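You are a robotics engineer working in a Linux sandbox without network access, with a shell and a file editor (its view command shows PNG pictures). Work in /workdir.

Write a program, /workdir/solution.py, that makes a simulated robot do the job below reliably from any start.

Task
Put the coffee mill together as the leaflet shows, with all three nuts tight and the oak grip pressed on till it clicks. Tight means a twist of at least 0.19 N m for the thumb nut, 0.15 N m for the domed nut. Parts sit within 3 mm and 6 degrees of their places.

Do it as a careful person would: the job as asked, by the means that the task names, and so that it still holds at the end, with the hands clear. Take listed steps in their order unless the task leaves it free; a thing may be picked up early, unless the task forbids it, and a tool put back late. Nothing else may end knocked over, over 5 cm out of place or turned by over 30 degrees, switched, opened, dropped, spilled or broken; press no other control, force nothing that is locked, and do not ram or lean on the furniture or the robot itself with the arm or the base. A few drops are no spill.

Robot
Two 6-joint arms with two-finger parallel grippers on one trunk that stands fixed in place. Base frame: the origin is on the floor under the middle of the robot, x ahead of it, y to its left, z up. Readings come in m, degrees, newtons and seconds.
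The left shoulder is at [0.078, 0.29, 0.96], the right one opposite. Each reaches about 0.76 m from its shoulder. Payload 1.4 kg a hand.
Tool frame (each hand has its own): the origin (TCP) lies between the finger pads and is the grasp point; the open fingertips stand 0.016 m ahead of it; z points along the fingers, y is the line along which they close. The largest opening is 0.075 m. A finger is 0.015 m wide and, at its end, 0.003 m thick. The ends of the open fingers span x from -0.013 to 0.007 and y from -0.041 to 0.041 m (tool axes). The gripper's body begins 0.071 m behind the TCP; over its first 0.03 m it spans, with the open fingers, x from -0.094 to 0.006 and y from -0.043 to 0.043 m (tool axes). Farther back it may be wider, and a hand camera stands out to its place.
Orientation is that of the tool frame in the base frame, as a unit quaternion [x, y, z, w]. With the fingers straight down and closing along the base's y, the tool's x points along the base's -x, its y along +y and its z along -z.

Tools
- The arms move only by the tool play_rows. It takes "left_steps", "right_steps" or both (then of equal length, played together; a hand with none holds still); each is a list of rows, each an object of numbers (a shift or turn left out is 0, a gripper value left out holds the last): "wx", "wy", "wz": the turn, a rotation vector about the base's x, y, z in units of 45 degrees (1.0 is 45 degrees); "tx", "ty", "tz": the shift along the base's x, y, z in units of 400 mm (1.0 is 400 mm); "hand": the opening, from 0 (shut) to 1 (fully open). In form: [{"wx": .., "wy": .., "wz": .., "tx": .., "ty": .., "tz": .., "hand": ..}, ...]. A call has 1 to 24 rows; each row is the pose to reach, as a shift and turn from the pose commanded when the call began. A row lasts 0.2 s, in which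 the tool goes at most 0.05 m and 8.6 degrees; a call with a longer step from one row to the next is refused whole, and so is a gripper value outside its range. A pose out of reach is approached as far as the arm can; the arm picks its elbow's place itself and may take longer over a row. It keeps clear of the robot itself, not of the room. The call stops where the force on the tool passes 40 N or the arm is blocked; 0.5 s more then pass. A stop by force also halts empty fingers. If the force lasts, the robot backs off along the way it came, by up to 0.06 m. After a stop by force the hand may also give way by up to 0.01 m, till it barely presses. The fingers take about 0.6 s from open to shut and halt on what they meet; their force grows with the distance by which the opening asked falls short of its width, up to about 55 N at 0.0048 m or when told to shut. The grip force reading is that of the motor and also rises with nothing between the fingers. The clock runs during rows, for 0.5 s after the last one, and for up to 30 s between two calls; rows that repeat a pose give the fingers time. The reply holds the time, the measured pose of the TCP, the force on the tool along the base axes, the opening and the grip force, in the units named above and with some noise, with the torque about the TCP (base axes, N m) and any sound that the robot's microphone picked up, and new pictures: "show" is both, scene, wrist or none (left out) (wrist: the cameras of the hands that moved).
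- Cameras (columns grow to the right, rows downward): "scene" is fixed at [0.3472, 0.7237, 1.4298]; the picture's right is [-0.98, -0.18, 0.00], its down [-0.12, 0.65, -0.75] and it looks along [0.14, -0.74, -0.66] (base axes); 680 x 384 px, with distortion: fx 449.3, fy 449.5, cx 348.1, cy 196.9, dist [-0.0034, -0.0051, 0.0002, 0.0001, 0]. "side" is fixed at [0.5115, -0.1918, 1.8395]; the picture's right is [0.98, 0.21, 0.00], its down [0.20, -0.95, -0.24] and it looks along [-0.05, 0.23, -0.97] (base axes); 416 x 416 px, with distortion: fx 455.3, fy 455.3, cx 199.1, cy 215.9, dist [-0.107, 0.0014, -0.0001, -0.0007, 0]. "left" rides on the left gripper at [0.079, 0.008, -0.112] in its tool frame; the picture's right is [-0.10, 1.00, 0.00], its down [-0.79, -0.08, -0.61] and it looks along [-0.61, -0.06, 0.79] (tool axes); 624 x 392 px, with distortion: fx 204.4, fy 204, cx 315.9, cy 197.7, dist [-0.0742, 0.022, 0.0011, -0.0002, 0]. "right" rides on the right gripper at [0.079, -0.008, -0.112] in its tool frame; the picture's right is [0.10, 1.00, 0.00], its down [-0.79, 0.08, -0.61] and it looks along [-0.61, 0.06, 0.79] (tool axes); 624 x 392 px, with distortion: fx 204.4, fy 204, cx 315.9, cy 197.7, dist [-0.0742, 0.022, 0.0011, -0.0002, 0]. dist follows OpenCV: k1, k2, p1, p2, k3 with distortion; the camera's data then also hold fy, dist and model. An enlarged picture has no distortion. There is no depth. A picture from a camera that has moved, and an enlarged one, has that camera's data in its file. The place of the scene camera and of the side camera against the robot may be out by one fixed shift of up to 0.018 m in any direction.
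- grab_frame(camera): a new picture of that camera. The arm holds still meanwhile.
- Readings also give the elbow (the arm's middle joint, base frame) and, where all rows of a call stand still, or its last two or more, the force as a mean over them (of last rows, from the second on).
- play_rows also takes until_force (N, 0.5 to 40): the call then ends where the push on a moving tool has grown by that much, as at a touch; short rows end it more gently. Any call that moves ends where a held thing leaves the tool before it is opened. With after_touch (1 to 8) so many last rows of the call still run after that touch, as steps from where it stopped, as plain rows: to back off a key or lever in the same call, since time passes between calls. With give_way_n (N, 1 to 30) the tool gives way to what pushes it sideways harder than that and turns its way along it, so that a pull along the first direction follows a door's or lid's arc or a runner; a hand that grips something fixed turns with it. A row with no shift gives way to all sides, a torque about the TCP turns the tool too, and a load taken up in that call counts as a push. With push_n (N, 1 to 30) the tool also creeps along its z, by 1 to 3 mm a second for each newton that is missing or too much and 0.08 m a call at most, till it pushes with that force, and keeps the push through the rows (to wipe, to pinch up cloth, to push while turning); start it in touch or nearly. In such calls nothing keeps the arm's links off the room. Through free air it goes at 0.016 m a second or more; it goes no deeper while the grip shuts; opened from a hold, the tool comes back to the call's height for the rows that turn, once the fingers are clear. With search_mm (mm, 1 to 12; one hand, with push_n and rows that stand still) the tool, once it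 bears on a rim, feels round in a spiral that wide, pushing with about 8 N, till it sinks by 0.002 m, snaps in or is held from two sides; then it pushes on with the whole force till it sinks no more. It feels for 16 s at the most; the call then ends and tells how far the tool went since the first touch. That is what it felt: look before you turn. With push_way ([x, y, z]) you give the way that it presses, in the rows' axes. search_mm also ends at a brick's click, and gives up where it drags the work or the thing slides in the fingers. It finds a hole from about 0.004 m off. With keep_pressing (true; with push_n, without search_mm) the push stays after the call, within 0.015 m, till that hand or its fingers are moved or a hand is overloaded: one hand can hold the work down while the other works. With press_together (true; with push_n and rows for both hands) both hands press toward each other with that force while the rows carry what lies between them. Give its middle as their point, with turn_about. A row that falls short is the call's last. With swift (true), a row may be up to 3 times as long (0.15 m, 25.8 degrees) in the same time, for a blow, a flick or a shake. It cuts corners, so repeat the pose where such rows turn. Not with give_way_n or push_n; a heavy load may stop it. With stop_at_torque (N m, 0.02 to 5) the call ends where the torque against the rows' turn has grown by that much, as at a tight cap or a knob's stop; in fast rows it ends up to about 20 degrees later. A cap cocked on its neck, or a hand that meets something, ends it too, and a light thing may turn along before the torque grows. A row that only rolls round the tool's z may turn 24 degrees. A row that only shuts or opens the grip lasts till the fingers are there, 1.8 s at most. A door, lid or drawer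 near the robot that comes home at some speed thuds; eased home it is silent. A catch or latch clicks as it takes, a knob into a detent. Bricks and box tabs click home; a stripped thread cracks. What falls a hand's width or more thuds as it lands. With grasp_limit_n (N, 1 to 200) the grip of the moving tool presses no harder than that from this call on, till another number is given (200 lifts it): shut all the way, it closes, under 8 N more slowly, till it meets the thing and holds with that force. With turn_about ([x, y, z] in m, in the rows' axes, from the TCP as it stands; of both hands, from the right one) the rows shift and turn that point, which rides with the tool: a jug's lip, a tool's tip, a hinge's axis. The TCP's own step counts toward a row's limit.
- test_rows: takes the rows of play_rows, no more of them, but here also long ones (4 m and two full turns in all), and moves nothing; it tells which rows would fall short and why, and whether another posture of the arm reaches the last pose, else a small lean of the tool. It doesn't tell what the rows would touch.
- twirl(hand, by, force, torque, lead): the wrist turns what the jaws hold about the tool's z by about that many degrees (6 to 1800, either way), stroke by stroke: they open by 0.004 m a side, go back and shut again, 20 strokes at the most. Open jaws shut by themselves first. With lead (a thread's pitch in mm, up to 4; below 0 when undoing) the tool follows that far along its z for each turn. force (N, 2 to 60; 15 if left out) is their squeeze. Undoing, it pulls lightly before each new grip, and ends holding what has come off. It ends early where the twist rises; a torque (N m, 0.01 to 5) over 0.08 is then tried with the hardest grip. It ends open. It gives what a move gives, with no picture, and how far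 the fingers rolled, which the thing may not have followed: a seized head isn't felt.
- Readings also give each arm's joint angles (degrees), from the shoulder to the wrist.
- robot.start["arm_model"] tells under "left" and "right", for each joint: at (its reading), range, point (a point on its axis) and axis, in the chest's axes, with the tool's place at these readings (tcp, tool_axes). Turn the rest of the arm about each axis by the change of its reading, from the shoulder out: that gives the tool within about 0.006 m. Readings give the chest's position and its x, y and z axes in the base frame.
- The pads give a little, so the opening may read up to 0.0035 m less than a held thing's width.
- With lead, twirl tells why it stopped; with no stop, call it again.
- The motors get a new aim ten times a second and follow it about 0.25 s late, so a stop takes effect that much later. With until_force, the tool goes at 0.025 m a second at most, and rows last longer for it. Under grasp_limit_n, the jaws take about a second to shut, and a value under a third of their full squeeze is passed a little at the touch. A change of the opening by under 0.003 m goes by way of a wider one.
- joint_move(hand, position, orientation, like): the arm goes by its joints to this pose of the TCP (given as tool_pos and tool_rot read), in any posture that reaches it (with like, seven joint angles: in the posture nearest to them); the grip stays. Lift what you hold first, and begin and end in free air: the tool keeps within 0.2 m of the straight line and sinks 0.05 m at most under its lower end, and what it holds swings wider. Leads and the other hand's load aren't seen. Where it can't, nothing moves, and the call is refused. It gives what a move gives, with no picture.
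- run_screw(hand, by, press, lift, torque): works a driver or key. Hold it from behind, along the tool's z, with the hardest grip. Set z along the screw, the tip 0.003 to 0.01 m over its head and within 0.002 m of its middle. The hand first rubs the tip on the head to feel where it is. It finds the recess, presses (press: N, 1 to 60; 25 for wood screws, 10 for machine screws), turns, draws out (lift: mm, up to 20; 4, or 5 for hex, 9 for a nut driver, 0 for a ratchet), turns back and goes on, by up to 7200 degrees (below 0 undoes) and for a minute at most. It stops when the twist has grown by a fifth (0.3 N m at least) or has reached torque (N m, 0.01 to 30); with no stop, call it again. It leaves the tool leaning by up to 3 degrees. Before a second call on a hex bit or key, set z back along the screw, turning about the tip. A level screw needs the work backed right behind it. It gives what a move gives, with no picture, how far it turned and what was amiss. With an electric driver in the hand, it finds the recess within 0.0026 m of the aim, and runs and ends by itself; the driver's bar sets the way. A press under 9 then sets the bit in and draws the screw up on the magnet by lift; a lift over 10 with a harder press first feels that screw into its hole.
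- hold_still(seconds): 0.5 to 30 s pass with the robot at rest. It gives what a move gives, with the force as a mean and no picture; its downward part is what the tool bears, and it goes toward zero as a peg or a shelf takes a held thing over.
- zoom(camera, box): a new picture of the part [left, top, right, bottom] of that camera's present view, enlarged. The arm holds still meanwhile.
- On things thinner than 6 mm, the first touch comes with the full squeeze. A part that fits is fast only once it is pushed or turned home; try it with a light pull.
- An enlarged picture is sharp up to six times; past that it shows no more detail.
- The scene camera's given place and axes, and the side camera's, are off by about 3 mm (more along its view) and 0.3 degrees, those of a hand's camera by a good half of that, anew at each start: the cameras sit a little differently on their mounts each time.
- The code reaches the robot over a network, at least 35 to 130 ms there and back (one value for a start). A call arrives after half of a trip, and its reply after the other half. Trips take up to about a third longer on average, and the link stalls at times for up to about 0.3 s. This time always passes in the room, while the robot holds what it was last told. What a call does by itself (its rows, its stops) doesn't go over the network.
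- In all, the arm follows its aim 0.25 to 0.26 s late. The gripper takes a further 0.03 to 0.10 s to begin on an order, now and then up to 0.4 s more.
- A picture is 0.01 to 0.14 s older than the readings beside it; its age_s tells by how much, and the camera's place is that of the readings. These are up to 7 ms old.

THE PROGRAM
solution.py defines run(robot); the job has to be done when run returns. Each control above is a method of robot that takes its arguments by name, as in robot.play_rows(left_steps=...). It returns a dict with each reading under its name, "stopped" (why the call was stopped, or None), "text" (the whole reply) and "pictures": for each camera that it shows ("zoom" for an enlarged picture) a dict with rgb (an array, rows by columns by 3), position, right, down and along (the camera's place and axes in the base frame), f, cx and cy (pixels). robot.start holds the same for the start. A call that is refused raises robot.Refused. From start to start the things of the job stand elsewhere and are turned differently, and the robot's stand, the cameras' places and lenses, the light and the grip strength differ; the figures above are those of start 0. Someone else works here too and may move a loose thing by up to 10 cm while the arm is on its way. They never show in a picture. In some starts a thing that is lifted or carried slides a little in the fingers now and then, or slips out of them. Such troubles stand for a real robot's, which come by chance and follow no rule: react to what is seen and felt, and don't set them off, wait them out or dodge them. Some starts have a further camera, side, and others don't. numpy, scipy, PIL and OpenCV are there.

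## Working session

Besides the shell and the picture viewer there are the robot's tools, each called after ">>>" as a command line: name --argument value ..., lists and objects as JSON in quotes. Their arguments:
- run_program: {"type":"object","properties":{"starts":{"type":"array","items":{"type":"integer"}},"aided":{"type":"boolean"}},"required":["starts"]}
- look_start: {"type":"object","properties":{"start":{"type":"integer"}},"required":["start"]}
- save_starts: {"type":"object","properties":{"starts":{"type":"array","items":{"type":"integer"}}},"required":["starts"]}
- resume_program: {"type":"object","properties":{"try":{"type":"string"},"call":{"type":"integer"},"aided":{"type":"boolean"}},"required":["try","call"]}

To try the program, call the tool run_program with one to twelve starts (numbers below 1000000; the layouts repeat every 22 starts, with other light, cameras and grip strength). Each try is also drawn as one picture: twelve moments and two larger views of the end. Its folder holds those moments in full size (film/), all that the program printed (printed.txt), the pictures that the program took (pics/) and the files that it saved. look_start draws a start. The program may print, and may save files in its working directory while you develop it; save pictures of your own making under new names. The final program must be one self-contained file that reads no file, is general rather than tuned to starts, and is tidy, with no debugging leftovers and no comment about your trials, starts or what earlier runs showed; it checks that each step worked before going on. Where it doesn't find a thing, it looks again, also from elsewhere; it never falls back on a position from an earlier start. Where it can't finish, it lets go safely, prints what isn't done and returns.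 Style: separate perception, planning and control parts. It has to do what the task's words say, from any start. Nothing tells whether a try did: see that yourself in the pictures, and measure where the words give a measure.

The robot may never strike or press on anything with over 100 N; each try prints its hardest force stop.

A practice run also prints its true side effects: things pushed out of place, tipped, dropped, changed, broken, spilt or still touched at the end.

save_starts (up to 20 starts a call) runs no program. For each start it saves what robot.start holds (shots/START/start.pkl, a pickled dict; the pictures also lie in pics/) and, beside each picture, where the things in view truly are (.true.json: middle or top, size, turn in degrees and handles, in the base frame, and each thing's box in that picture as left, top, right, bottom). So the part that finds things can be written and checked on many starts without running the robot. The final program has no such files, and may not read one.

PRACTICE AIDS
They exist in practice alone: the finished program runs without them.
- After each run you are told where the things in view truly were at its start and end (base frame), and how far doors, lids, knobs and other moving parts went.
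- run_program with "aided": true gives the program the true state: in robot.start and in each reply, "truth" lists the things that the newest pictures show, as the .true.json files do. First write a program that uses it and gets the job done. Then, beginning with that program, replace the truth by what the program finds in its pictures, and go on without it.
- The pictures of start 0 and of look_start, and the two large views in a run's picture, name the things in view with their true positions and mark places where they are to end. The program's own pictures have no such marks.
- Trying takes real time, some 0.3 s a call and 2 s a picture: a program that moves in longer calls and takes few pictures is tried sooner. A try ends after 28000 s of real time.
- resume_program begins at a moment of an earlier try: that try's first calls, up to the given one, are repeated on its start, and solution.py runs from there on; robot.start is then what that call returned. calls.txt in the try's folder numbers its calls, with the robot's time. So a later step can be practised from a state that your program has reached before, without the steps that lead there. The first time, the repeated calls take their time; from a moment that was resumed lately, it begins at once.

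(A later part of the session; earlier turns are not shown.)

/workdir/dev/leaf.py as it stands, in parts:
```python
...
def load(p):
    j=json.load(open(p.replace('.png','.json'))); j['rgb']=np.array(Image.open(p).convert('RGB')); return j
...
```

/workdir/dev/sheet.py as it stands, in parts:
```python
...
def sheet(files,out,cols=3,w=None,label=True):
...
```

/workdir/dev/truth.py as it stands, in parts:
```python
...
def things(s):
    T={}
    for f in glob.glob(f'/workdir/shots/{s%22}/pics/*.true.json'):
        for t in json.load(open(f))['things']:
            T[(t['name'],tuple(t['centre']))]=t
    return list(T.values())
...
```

View /workdir/dev/v.png

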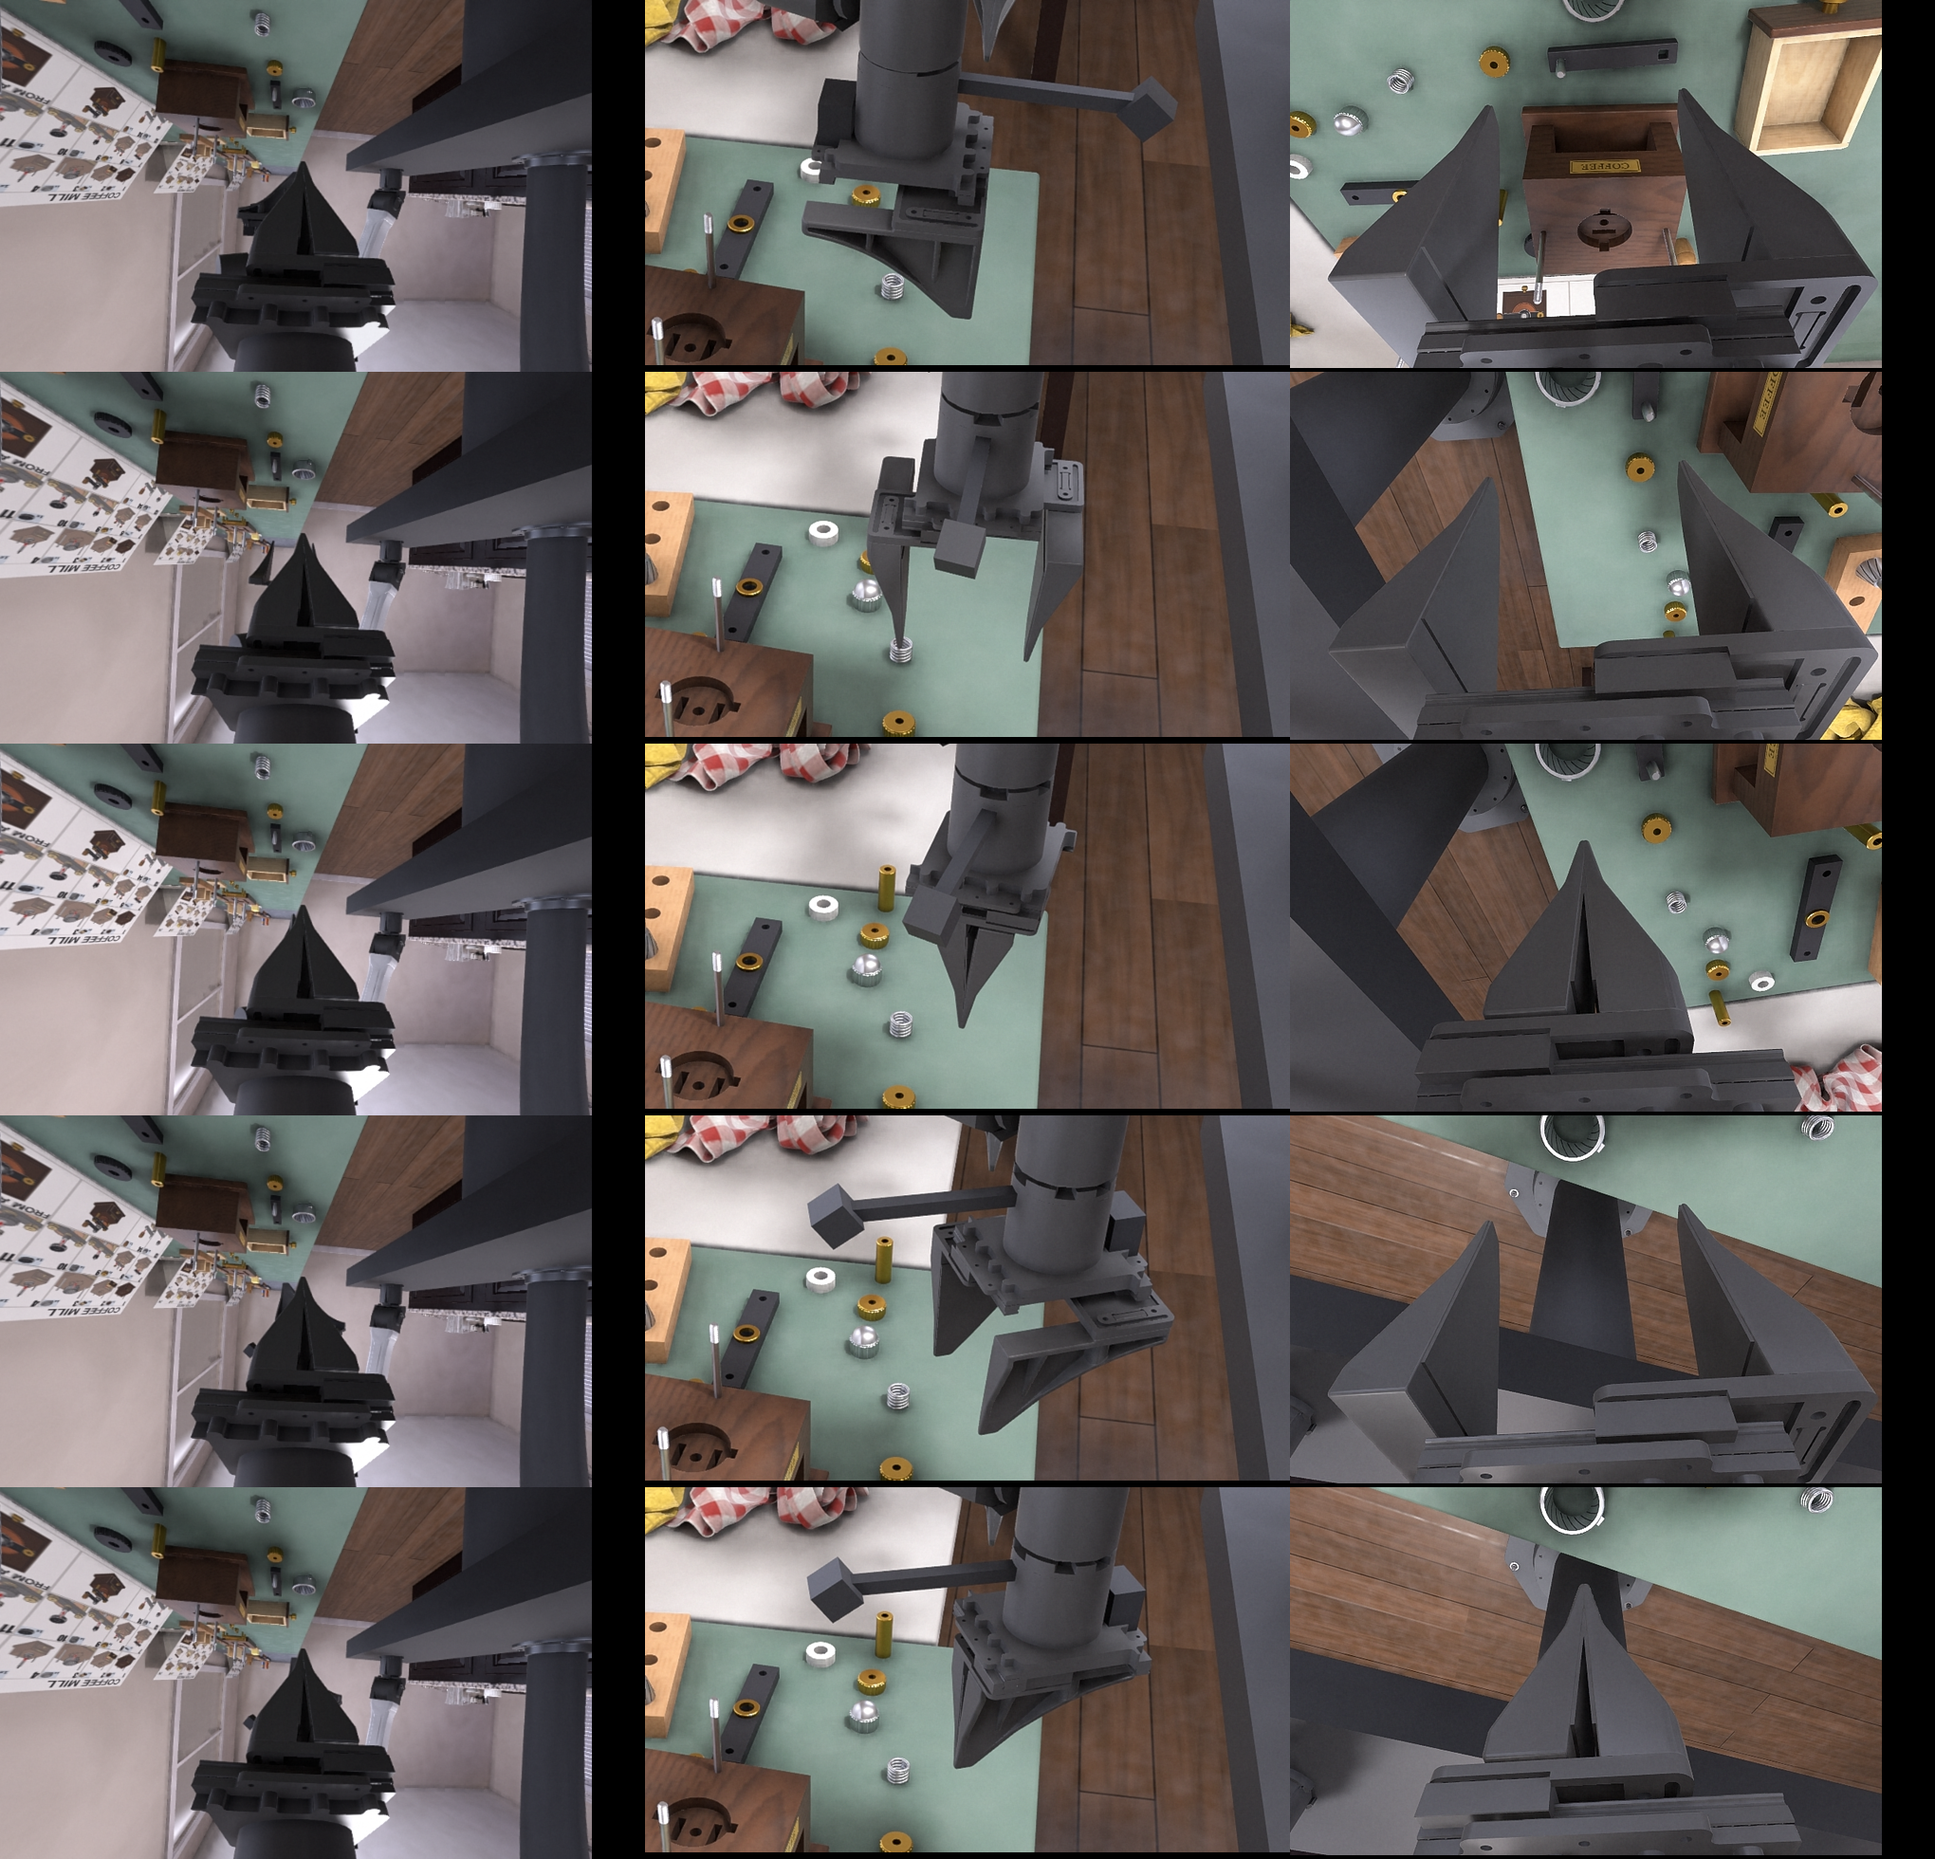

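```bash
cd /workdir; ls; ls src dev runs; cat src/a_base.py
```

```text
dev
pics
runs
shots
solution.py
src
start0
dev:
__pycache__
abs.py
cal1.py
cal2.py
cal3.py
cal4.py
ex.py
exb.py
fr.py
k0.py
lay.py
lay0.png
lay1.png
leaf.py
leaf_scene.png
leaf_side.png
sfm.py
sheet.py
truth.py
v.png
v2.png

runs:
001_start0
003_start0
005_start0
006_start0
006_start110
006_start22
006_start44
006_start66
006_start88
007_start0
008_start21
008_start4
008_start5
009_start4
010_start4
011_start0

src:
__pycache__
a_base.py
import cv2
import numpy as np
from scipy import ndimage
from scipy.spatial.transform import Rotation

cv2.setNumThreads(1)

MM = 0.001
DEG = np.pi / 180
UP = np.array([0.0, 0.0, 1.0])
SIDES = ("left", "right")


class Trouble(Exception):
    """A step did not work out."""


# ======================================================================================
# Geometry
# ======================================================================================

def rot_x(a):
    c, s = np.cos(a), np.sin(a)
    return np.array([[1, 0, 0], [0, c, -s], [0, s, c]])


def rot_y(a):
    c, s = np.cos(a), np.sin(a)
    return np.array([[c, 0, s], [0, 1, 0], [-s, 0, c]])


def rot_z(a):
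    c, s = np.cos(a), np.sin(a)
    return np.array([[c, -s, 0], [s, c, 0], [0, 0, 1]])


def rot_exp(w):
    return cv2.Rodrigues(np.asarray(w, float))[0]


def rot_log(R):
    return Rotation.from_matrix(R).as_rotvec()


def wrap(a, period=2 * np.pi):
    return (a + period / 2) % period - period / 2


def unit(v):
    return v / np.maximum(np.linalg.norm(v, axis=-1, keepdims=True), 1e-12)


def norm(v):
    return float(np.linalg.norm(v))


def heading(a):
    return np.array([np.cos(a), np.sin(a), 0.0])


class Pose:
    """A rigid placement: rotation R and position p."""

    __slots__ = ("R", "p")

    def __init__(self, p=(0, 0, 0), R=None):
        self.p = np.array(p, float)
        self.R = np.eye(3) if R is None else R

    def __matmul__(self, other):
        return Pose(self.R @ other.p + self.p, self.R @ other.R)

    def __call__(self, points):
        return np.asarray(points, float) @ self.R.T + self.p

    def inv(self):
        return Pose(-self.R.T @ self.p, self.R.T)

    def local(self, points):
        return (np.asarray(points, float) - self.p) @ self.R

    def moved(self, shift):
        return Pose(self.p + shift, self.R)

    def nudged(self, step):
        """Shifted by step[:3] and turned about its own origin by step[3:]."""
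        return Pose(self.p + step[:3], rot_exp(step[3:]) @ self.R)

    def step_to(self, other):
        return np.r_[other.p - self.p, rot_log(other.R @ self.R.T)]

    @property
    def yaw(self):
        return float(np.arctan2(self.R[1, 0] - self.R[0, 1], self.R[0, 0] + self.R[1, 1]))

    @property
    def tilt(self):
        return float(np.arccos(np.clip(self.R[2, 2], -1, 1)))


def upright(p, yaw=0.0):
    return Pose(p, rot_z(yaw))


def tool_turn(azimuth, lean=0.0):
    """Fingers down, their tips leaning towards the azimuth, closing level and across it."""
    return rot_z(azimuth) @ rot_y(np.pi - lean)


class Kinematics:
    """One arm. Joints: azimuth, shoulder, elbow, wrist pitch, wrist swing, roll (radians)."""

    SHOULDER, UPPER, WRIST = 0.02, 0.264, 0.074
    FORE = np.array([-0.06, 0.0, 0.245])
    TOOL = np.array([0.044, 0.0, 0.1662])

    def __init__(self, side, start):
        model = start["arm_model"][side]
        self.side = side
        self.sign = -1.0 if side == "left" else 1.0
        self.base = np.array([*model["point"][0][:2], round(start["chest position"][2], 3)])
        ends = np.array([self.from_reading(q) for q in np.array(model["range"]).T])
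        self.low, self.high = ends.min(0), ends.max(0)

    def from_reading(self, q):
        s = self.sign
        return np.array([s * q[0], q[1], q[3], q[4], s * (q[5] - 90), s * q[6]]) * DEG

    def chain(self, q):
        """The tool's pose, and a point on each joint's axis with its direction."""
        turn = rot_z(q[0])
        shoulder = self.base + turn[:, 0] * self.SHOULDER
        elbow = shoulder + turn @ rot_y(q[1])[:, 2] * self.UPPER
        pitch = elbow + turn @ rot_y(q[1] + q[2]) @ self.FORE
        link = turn @ rot_y(q[1] + q[2] + q[3])
        wrist = pitch + link[:, 2] * self.WRIST
        R = link @ rot_x(q[4]) @ rot_z(q[5])
        points = np.array([self.base, shoulder, elbow, pitch, wrist, wrist])
        axes = np.array([UP, turn[:, 1], turn[:, 1], turn[:, 1], link[:, 0], R[:, 2]])
        return Pose(wrist + R @ self.TOOL, R), points, axes

    def forward(self, q):
        return self.chain(q)[0]

    def jacobian(self, q):
        pose, points, axes = self.chain(q)
        return np.hstack([np.cross(axes, pose.p - points), axes]).T

    def inverse(self, pose):
        """Joint angles with the elbow up, or None where the arm is too short."""
        wrist = pose.p - pose.R @ self.TOOL - self.base
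        azimuth = np.arctan2(wrist[1], wrist[0])
        M = rot_z(-azimuth) @ pose.R
        swing = -np.arcsin(np.clip(M[1, 2], -1, 1))
        pitch = np.arctan2(M[0, 2], M[2, 2]) % (2 * np.pi)
        roll = np.arctan2(M[1, 0], M[1, 1])
        out = np.hypot(wrist[0], wrist[1]) - self.SHOULDER - self.WRIST * np.sin(pitch)
        up = wrist[2] - self.WRIST * np.cos(pitch)
        fore = np.hypot(self.FORE[0], self.FORE[2])
        cos = (out ** 2 + up ** 2 - self.UPPER ** 2 - fore ** 2) / (2 * self.UPPER * fore)
        if abs(cos) > 1:
            return None
        bend = np.arccos(cos)
        shoulder = np.arctan2(out, up) - np.arctan2(fore * np.sin(bend), self.UPPER + fore * cos)
        elbow = bend - np.arctan2(self.FORE[0], self.FORE[2])
        return np.array([azimuth, shoulder, elbow, pitch - shoulder - elbow, swing, roll])

    def joints(self, reply):
        """Joint angles, refined by the finer readings of the tool and the elbow."""
        q = self.from_reading(reply[self.side + "_joint angles"])
        tool = Pose(reply[self.side + "_tool_pos"], Rotation.from_quat(reply[self.side + "_tool_rot"]).as_matrix())
        pose, points, axes = self.chain(q)
        J = self.jacobian(q)
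        elbow = np.cross(axes, points[2] - points).T * [1, 1, 0, 0, 0, 0]
        A = np.vstack([J[:3] / 1e-4, J[3:] / 1e-3, elbow / 1.5e-4, np.eye(6) / 6e-4])
        gap = pose.step_to(tool)
        b = np.r_[gap[:3] / 1e-4, gap[3:] / 1e-3, (reply[self.side + "_elbow"] - points[2]) / 1.5e-4, np.zeros(6)]
        return q + np.linalg.lstsq(A, b, rcond=None)[0]
```

```bash
cd /workdir; cat dev/truth.py dev/sheet.py dev/exb.py dev/ex.py; cat solution.py
```

```text
import json,glob,pickle,numpy as np
def things(s):
    T={}
    for f in glob.glob(f'/workdir/shots/{s%22}/pics/*.true.json'):
        for t in json.load(open(f))['things']:
            T[(t['name'],tuple(t['centre']))]=t
    return list(T.values())
def start(s): return pickle.load(open(f'/workdir/shots/{s}/start.pkl','rb'))
import sys,glob,numpy as np,cv2
def sheet(files,out,cols=3,w=None,label=True):
    ims=[]
    for f in files:
        im=cv2.imread(f) if isinstance(f,str) else np.ascontiguousarray(f[...,::-1])
        if w: im=cv2.resize(im,(w,int(round(im.shape[0]*w/im.shape[1]))),interpolation=cv2.INTER_AREA)
        if label and isinstance(f,str): cv2.putText(im,f.split('/')[-1][:-4],(3,14),0,.5,(0,255,255),1)
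        ims.append(im)
    H=max(i.shape[0] for i in ims);W=max(i.shape[1] for i in ims)
    rows=(len(ims)+cols-1)//cols
    S=np.zeros((rows*H,cols*W,3),np.uint8)
    for k,i in enumerate(ims): S[k//cols*H:k//cols*H+i.shape[0],k%cols*W:k%cols*W+i.shape[1]]=i
    cv2.imwrite(out,S)
if __name__=='__main__':
    sheet(sys.argv[3:],'/workdir/dev/v.png',int(sys.argv[1]),int(sys.argv[2]) or None)
import sys; sys.path[:0]=['/workdir/dev','/workdir/src']
from a_base import *
import pickle
np.set_printoptions(precision=2,suppress=True,linewidth=170)
class B:
    def __init__(s,robot,side):
        s.robot=robot;s.k=Kinematics(side,robot.start);s.side=side;s.q=s.k.joints(robot.start);s.c=s.k.forward(s.q)
    def rows(s,poses,hand=None):
        out=[]
        for P in poses:
            d=s.c.step_to(P);out.append(dict(zip(('tx','ty','tz','wx','wy','wz'),map(float,np.r_[d[:3]/.4,d[3:]/DEG/45]))))
            if hand is not None: out[-1]['hand']=hand
        s.c=poses[-1];return out
    def play(s,poses,hand=None,**k):
        r=s.robot.play_rows(**{s.side+'_steps':s.rows(poses,hand)},**k);s.r=r;s.q=s.k.joints(r);s.P=s.k.forward(s.q)
        if r['stopped']: print('stopped',r['stopped'])
        return r
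    def go(s,T,hand=None,step=.045,**k):
        d=s.c.step_to(T);n=int(np.ceil(max(norm(d[:3])/step,norm(d[3:])/DEG/8)+1e-6))
        P=[s.c.nudged(d*i/n) for i in range(1,n+1)]
        for i in range(0,n,24): r=s.play(P[i:i+24],hand,**k)
        return r
"""Small helpers for experiments."""
import numpy as np, pickle, time
from scipy.spatial.transform import Rotation as Rot
np.set_printoptions(precision=4,suppress=True,linewidth=170)
DOWN=np.diag([-1.,1,-1])
def Rz(d): return Rot.from_euler('z',d,degrees=True).as_matrix()
def Ry(d): return Rot.from_euler('y',d,degrees=True).as_matrix()
def Rx(d): return Rot.from_euler('x',d,degrees=True).as_matrix()
def rv(R): return np.degrees(Rot.from_matrix(R).as_rotvec())
def row(d=(0,0,0),w=(0,0,0),hand=None):
    r=dict(tx=d[0]/.4,ty=d[1]/.4,tz=d[2]/.4,wx=w[0]/45,wy=w[1]/45,wz=w[2]/45)
    r={k:float(v) for k,v in r.items()}
    if hand is not None: r['hand']=float(hand)
    return r
class A:
    def __init__(s,robot,side):
        s.robot=robot;s.side=side;s.take(robot.start);s.cp=s.p.copy();s.cR=s.R.copy();s.log=[]
    def take(s,r):
        s.r=r;s.p=np.array(r[s.side+'_tool_pos']);s.R=Rot.from_quat(r[s.side+'_tool_rot']).as_matrix();s.q=np.array(r[s.side+'_joint angles']);s.f=np.array(r[s.side+'_force'])
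    def play(s,rows,**k):
        r=s.robot.play_rows(**{s.side+'_steps':rows},**k);s.take(r)
        l=rows[-1];s.cp=s.cp+.4*np.array([l['tx'],l['ty'],l['tz']]);s.cR=Rot.from_rotvec(np.radians(45*np.array([l['wx'],l['wy'],l['wz']]))).as_matrix()@s.cR
        if r['stopped']: print('STOP',r['stopped'])
        s.log.append(dict(cp=s.cp.copy(),cR=s.cR.copy(),p=s.p,R=s.R,q=s.q,f=s.f,t=r['t']))
        return r
    def go(s,p,R=None,hand=None,step=.04,hold=1,**k):
        R=s.cR if R is None else R
        d=np.array(p)-s.cp;w=rv(R@s.cR.T)
        n=int(np.ceil(max(np.linalg.norm(d)/step,np.linalg.norm(w)/8,1)))
        if n>22:
            s.go(s.cp+d/2,Rot.from_rotvec(np.radians(w/2)).as_matrix()@s.cR,hand,step,0);return s.go(p,R,hand,step,hold,**k)
        return s.play([row(d*i/n,w*i/n,hand) for i in range(1,n+1)]+[row(d,w,hand)]*hold,**k)
    def show(s,tag=''):
        print(tag,'t%.1f'%s.r['t'],'p',s.p,'err mm',np.round((s.p-s.cp)*1e3,1),'rot',np.round(rv(s.R@s.cR.T),2),'q',s.q,'f',s.f)
import cv2
def camR(p):
    R=np.column_stack([p['right'],p['down'],p['along']]);u,s,vt=np.linalg.svd(R);return u@vt
def KK(p): return np.array([[p['f'],0,p['cx']],[0,p.get('fy',p['f']),p['cy']],[0,0,1]])
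def proj(p,X):
    c=(np.atleast_2d(X)-p['position'])@camR(p)
    return cv2.projectPoints(c,np.zeros(3),np.zeros(3),KK(p),np.array(p.get('dist',np.zeros(5)),float))[0][:,0]
def zoom_at(robot,cam,p,X,k):
    u,v=proj(p,X)[0];H,W=p['rgb'].shape[:2];w,h=W/k,H/k
    u=np.clip(u-w/2,0,W-w);v=np.clip(v-h/2,0,H-h)
    return robot.zoom(camera=cam,box=[int(u),int(v),int(u+w),int(v+h)])['pictures']['zoom']
import sys; sys.path[:0]=['/workdir/dev']
from exb import *
from ex import zoom_at
def run(robot):
    L=B(robot,'left');R=B(robot,'right');out=[]
    R.go(Pose([.36,-.12,.93],rot_z(90*DEG)@tool_turn(0,50*DEG)),hand=0)
    for az,hand in((0,1),(-90,1),(-100,0),(90,1),(0,0),(45,.3)):
        L.go(Pose([.36,.12,.92],tool_turn(az*DEG,0)),hand=hand);L.play([L.c]*4,hand=hand)
        r=robot.grab_frame(camera='right');p=r['pictures']['right'];out.append(('R',p,L.q,L.r['left_opening']))
        out.append(('Rz',robot.zoom(camera='right',box=[160,90,472,286])['pictures']['zoom'],L.q,L.r['left_opening']))
        for cam in('scene',):
            out.append((cam,zoom_at(robot,cam,robot.start['pictures'][cam],L.P.p+[0,0,.06],3),L.q,L.r['left_opening']))
        out.append(('own',robot.zoom(camera='left',box=[160,120,472,316])['pictures']['zoom'],L.q,L.r['left_opening']))
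    pickle.dump(out,open('d.pkl','wb'))
```

View /workdir/dev/leaf_scene.png

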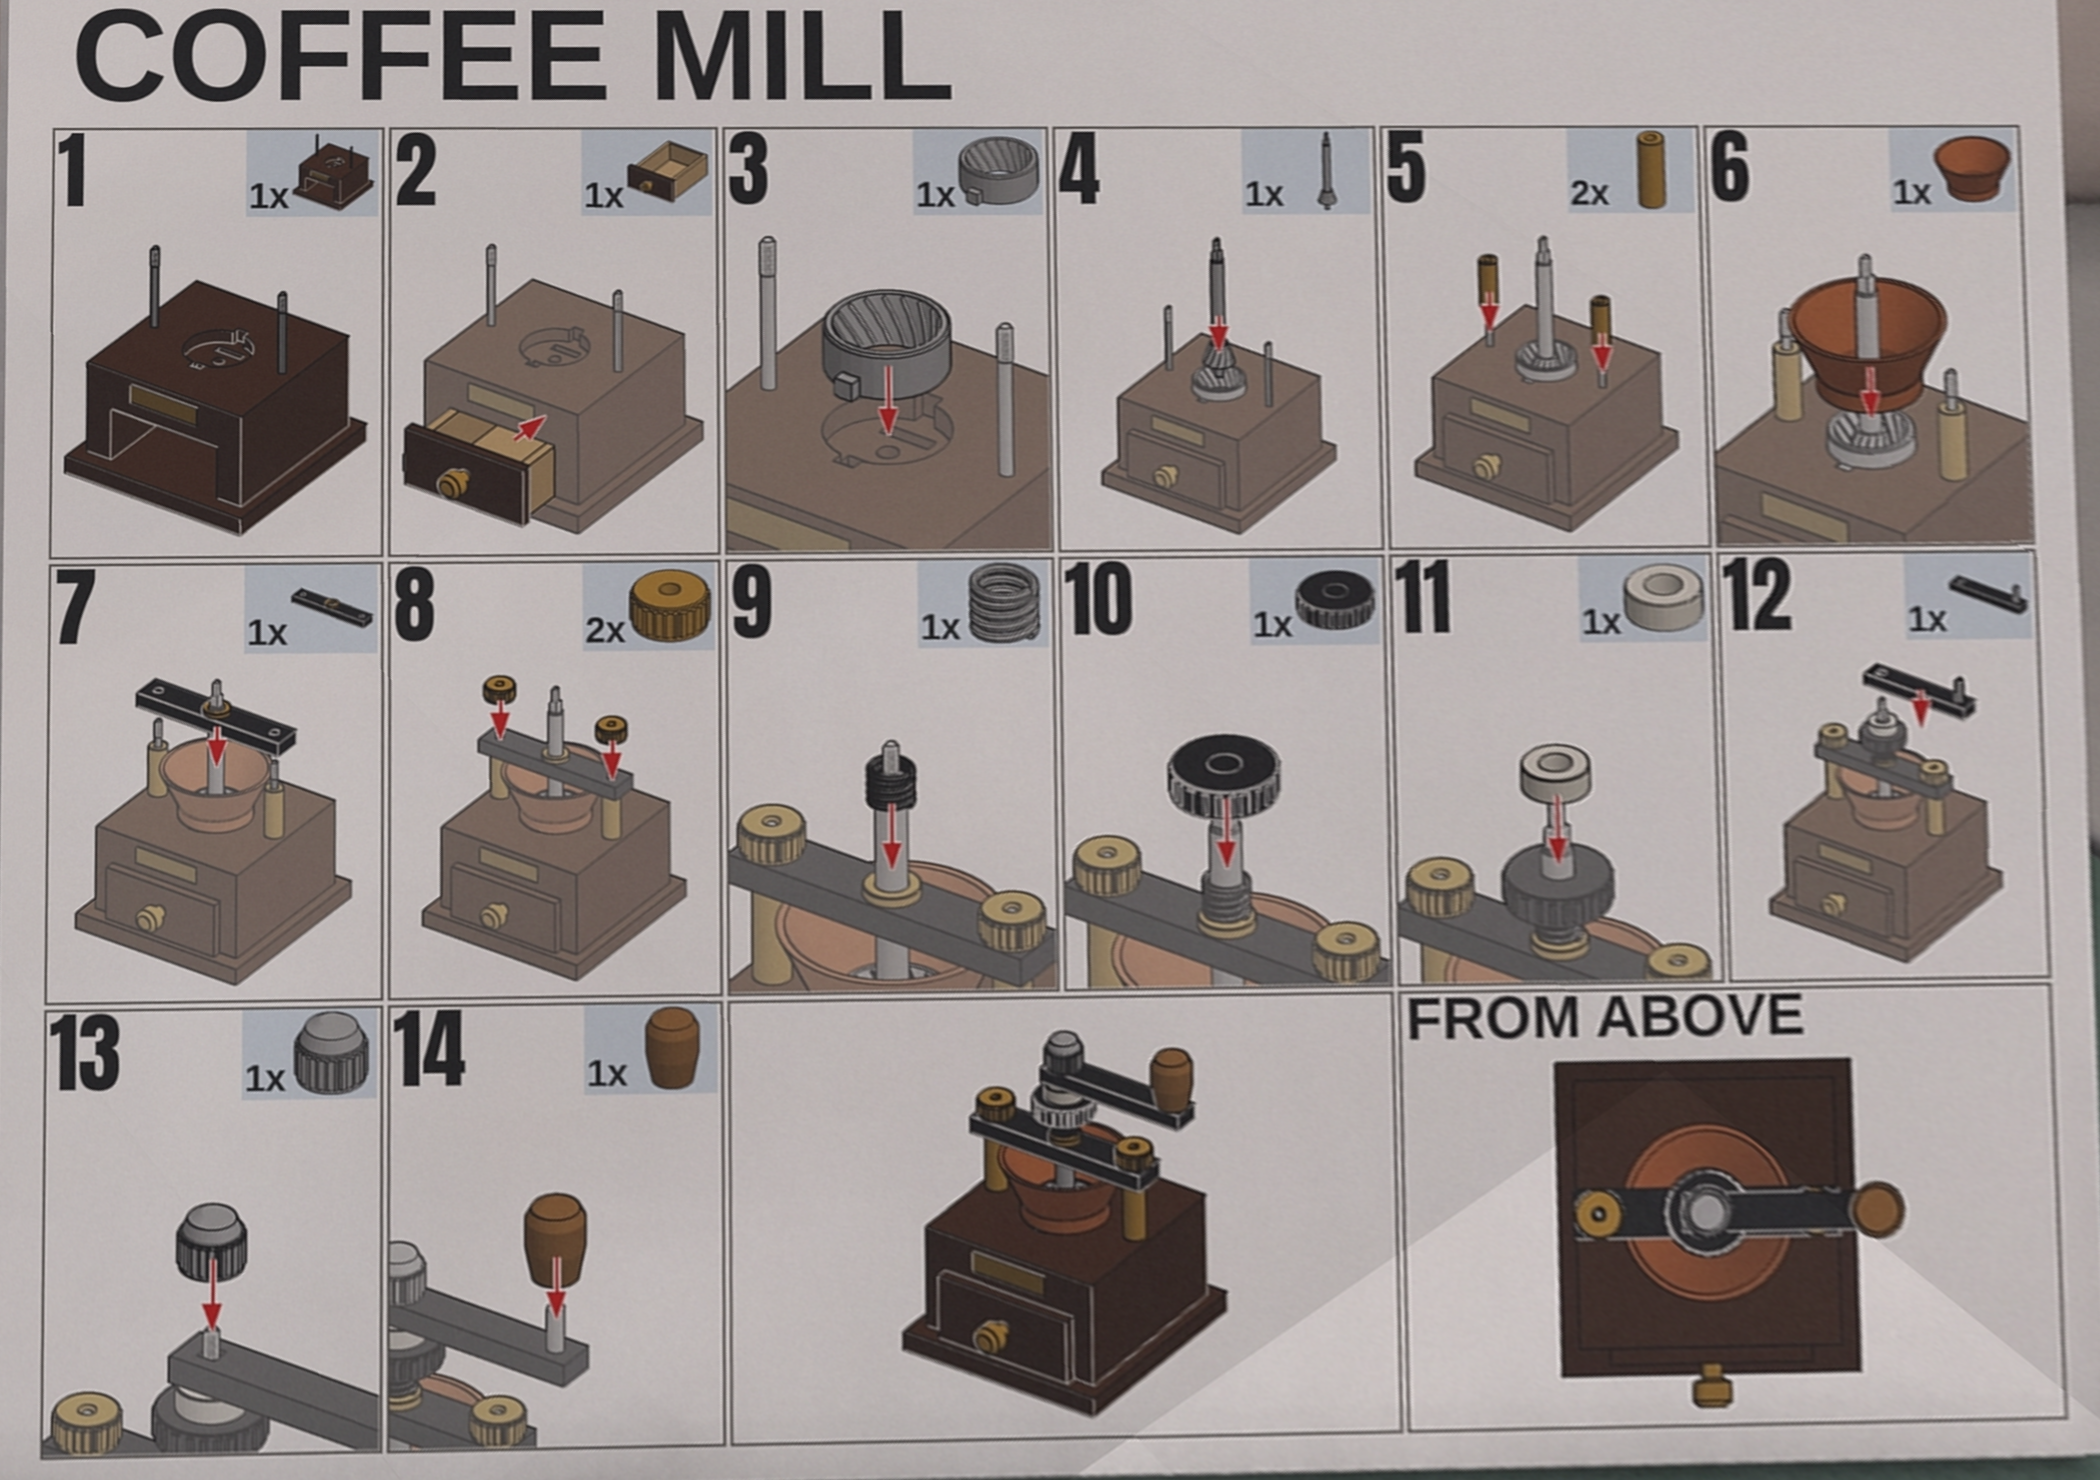

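```bash
cd /workdir; python3 -c "
import sys; sys.path[:0]=['dev']
from truth import *
for t in things(0): print(t)
" | cut -c1-330; cat shots/0/pics/000_scene.true.json | head -c 1200; python3 dev/sheet.py 2 0 start0/pics/000_scene.png start0/pics/000_side.png start0/pics/000_left.png start0/pics/000_right.png
```

```text
{'name': 'mill box', 'centre': [0.532, 0.122, 0.816], 'size': [0.148, 0.152, 0.153], 'yaw': -94.0, 'tilt': 0, 'foot_top_z': [0.74, 0.893], 'box': [279, 175, 348, 257]}
{'name': 'grounds drawer', 'centre': [0.43, 0.301, 0.763], 'size': [0.1, 0.146, 0.046], 'yaw': -89.0, 'tilt': 0, 'foot_top_z': [0.74, 0.786], 'box': [373, 127, 436, 196]}
{'name': 'ring burr', 'centre': [0.348, 0.128, 0.75], 'size': [0.048, 0.058, 0.02], 'yaw': 162.0, 'tilt': 0, 'foot_top_z': [0.74, 0.76], 'box': [293, 114, 325, 142]}
{'name': 'burr spindle', 'centre': [0.637, -0.083, 0.82], 'size': [0.029, 0.028, 0.145], 'yaw': -84.0, 'tilt': 0, 'foot_top_z': [0.747, 0.892]}
{'name': 'copper hopper', 'centre': [0.642, 0.331, 0.76], 'size': [0.086, 0.084, 0.041], 'yaw': -80.0, 'tilt': 0, 'foot_top_z': [0.74, 0.781]}
{'name': 'iron bridge', 'centre': [0.546, -0.095, 0.748], 'size': [0.132, 0.024, 0.016], 'yaw': -93.0, 'tilt': 0, 'foot_top_z': [0.74, 0.756], 'box': [202, 209, 232, 220]}
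{'name': 'coil spring', 'centre': [0.411, -0.045, 0.748], 'size': [0.018, 0.018, 0.016], 'yaw': 158.0, 'tilt': 0, 'foot_top_z': [0.74, 0.756], 'box': [224, 160, 235, 171]}
{'name': 'grind wheel', 'centre': [0.656, 0.038, 0.746], 'size': [0.042, 0.04, 0.012], 'yaw': 3.0, 'tilt': 0, 'foot_top_z': [0.74, 0.752], 'box': [281, 234, 286, 244]}
{'name': 'nylon collar', 'centre': [0.5, -0.194, 0.745], 'size': [0.026, 0.025, 0.01], 'yaw': -66.0, 'tilt': 0, 'foot_top_z': [0.74, 0.75], 'box': [178, 197, 191, 207]}
{'name': 'iron crank', 'centre': [0.406, 0.14, 0.757], 'size': [0.108, 0.019, 0.034], 'yaw': -91.0, 'tilt': 0, 'foot_top_z': [0.74, 0.774], 'box': [290, 148, 345, 165]}
{'name': 'long brass spacer', 'centre': [0.565, 0.007, 0.761], 'size': [0.015, 0.014, 0.042], 'yaw': -93.0, 'tilt': 0, 'foot_top_z': [0.74, 0.782], 'box': [268, 212, 273, 229]}
{'name': 'long brass spacer', 'centre': [0.445, -0.212, 0.761], 'size': [0.015, 0.014, 0.042], 'yaw': -110.0, 'tilt': 0, 'foot_top_z': [0.74, 0.782], 'box': [153, 181, 170, 197]}
{'name': 'domed nut', 'centre': [0.448, -0.108, 0.751], 'size': [0.025, 0.024, 0.023], 'yaw': 55.0, 'tilt': 0, 'foot_top_z': [0.74, 0.763], 'box': [202, 176, 215, 189]}
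{'name': 'oak grip', 'centre': [0.678, 0.219, 0.758], 'size': [0.027, 0.026, 0.037], 'yaw': 115.0, 'tilt': 0, 'foot_top_z': [0.74, 0.777], 'box': [349, 237, 359, 251]}
{'name': 'thumb nut', 'centre': [0.403, 0.04, 0.746], 'size': [0.025, 0.024, 0.012], 'yaw': -15.0, 'tilt': 0, 'foot_top_z': [0.74, 0.752], 'box': [262, 151, 275, 165]}
{'name': 'thumb nut', 'centre': [0.448, -0.16, 0.746], 'size': [0.025, 0.024, 0.012], 'yaw': 114.0, 'tilt': 0, 'foot_top_z': [0.74, 0.752], 'box': [181, 178, 194, 190]}
{"time_s": 0.0, "things": [{"name": "mill box", "centre": [0.532, 0.122, 0.816], "size": [0.148, 0.152, 0.153], "yaw": -94.0, "tilt": 0, "foot_top_z": [0.74, 0.893], "box": [265, 172, 358, 282]}, {"name": "grounds drawer", "centre": [0.43, 0.301, 0.763], "size": [0.1, 0.146, 0.046], "yaw": -89.0, "tilt": 0, "foot_top_z": [0.74, 0.786], "box": [299, 290, 391, 362]}, {"name": "ring burr", "centre": [0.348, 0.128, 0.75], "size": [0.048, 0.058, 0.02], "yaw": 162.0, "tilt": 0, "foot_top_z": [0.74, 0.76], "box": [391, 247, 416, 272]}, {"name": "burr spindle", "centre": [0.637, -0.083, 0.82], "size": [0.029, 0.028, 0.145], "yaw": -84.0, "tilt": 0, "foot_top_z": [0.747, 0.892], "box": [284, 126, 297, 176]}, {"name": "copper hopper", "centre": [0.642, 0.331, 0.76], "size": [0.086, 0.084, 0.041], "yaw": -80.0, "tilt": 0, "foot_top_z": [0.74, 0.781], "box": [194, 293, 246, 343]}, {"name": "iron bridge", "centre": [0.546, -0.095, 0.748], "size": [0.132, 0.024, 0.016], "yaw": -93.0, "tilt": 0, "foot_top_z": [0.74, 0.756], "box": [320, 160, 341, 196]}, {"name": "coil spring", "centre": [0.411, -0.045, 0.748], "size": [0.018, 0.018, 0.016], "yaw": 158.0, "tilt": 0, "foot_top_z": [0.74, 0.756], "b
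```

View /workdir/dev/v.png

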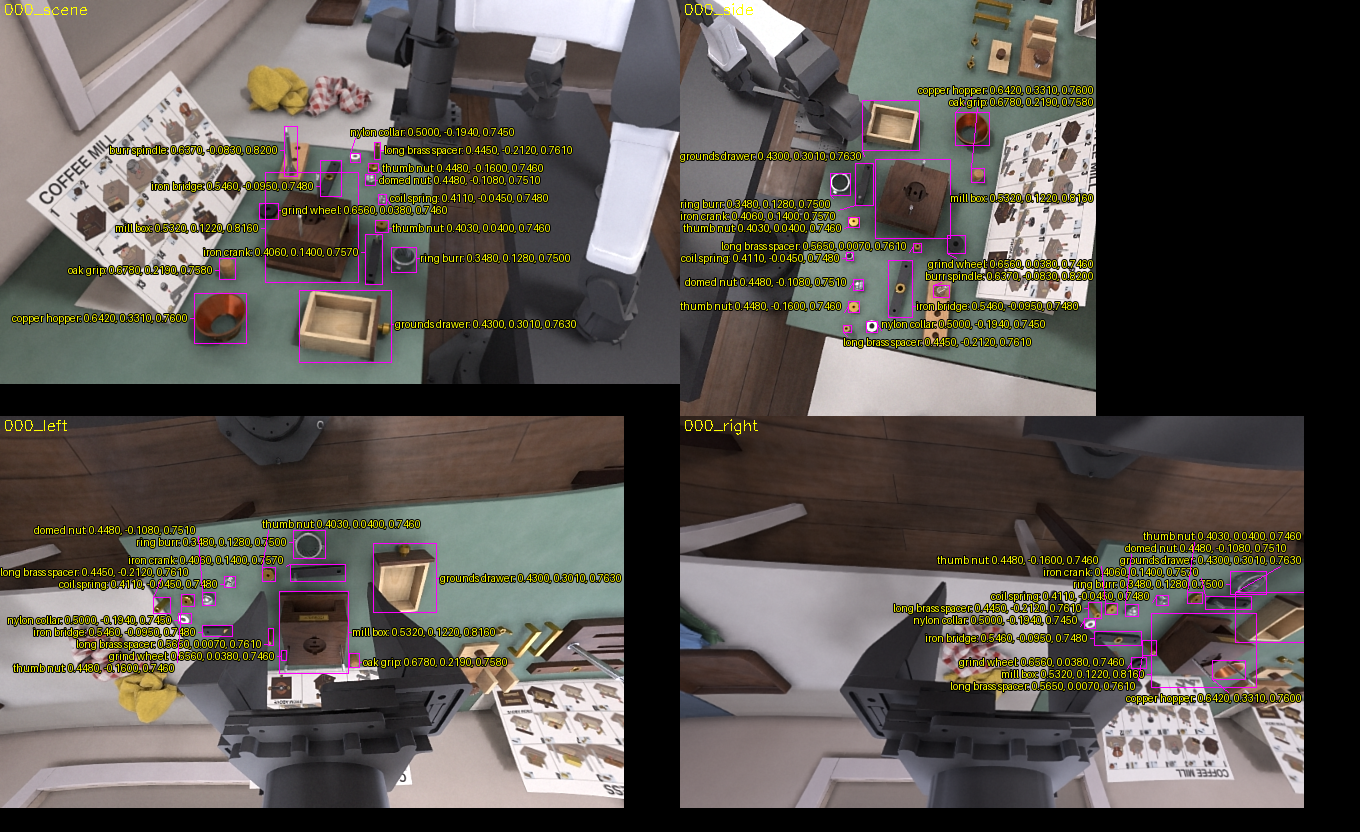

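```bash
cd /workdir; python3 -c "
import sys,pickle; sys.path[:0]=['dev']
from sheet import sheet
d=pickle.load(open('runs/007_start0/d.pkl','rb'))
sheet([d[i][1]['rgb'] for i in (1,2,3,4,6,9,11,12,13,14,15,17)],'dev/v.png',3)
sheet([d[i][1]['rgb'] for i in (20,22,25,26,27,30,31,34,36,38,39,41)],'dev/v2.png',3)
"
```

```text
(no output)
```

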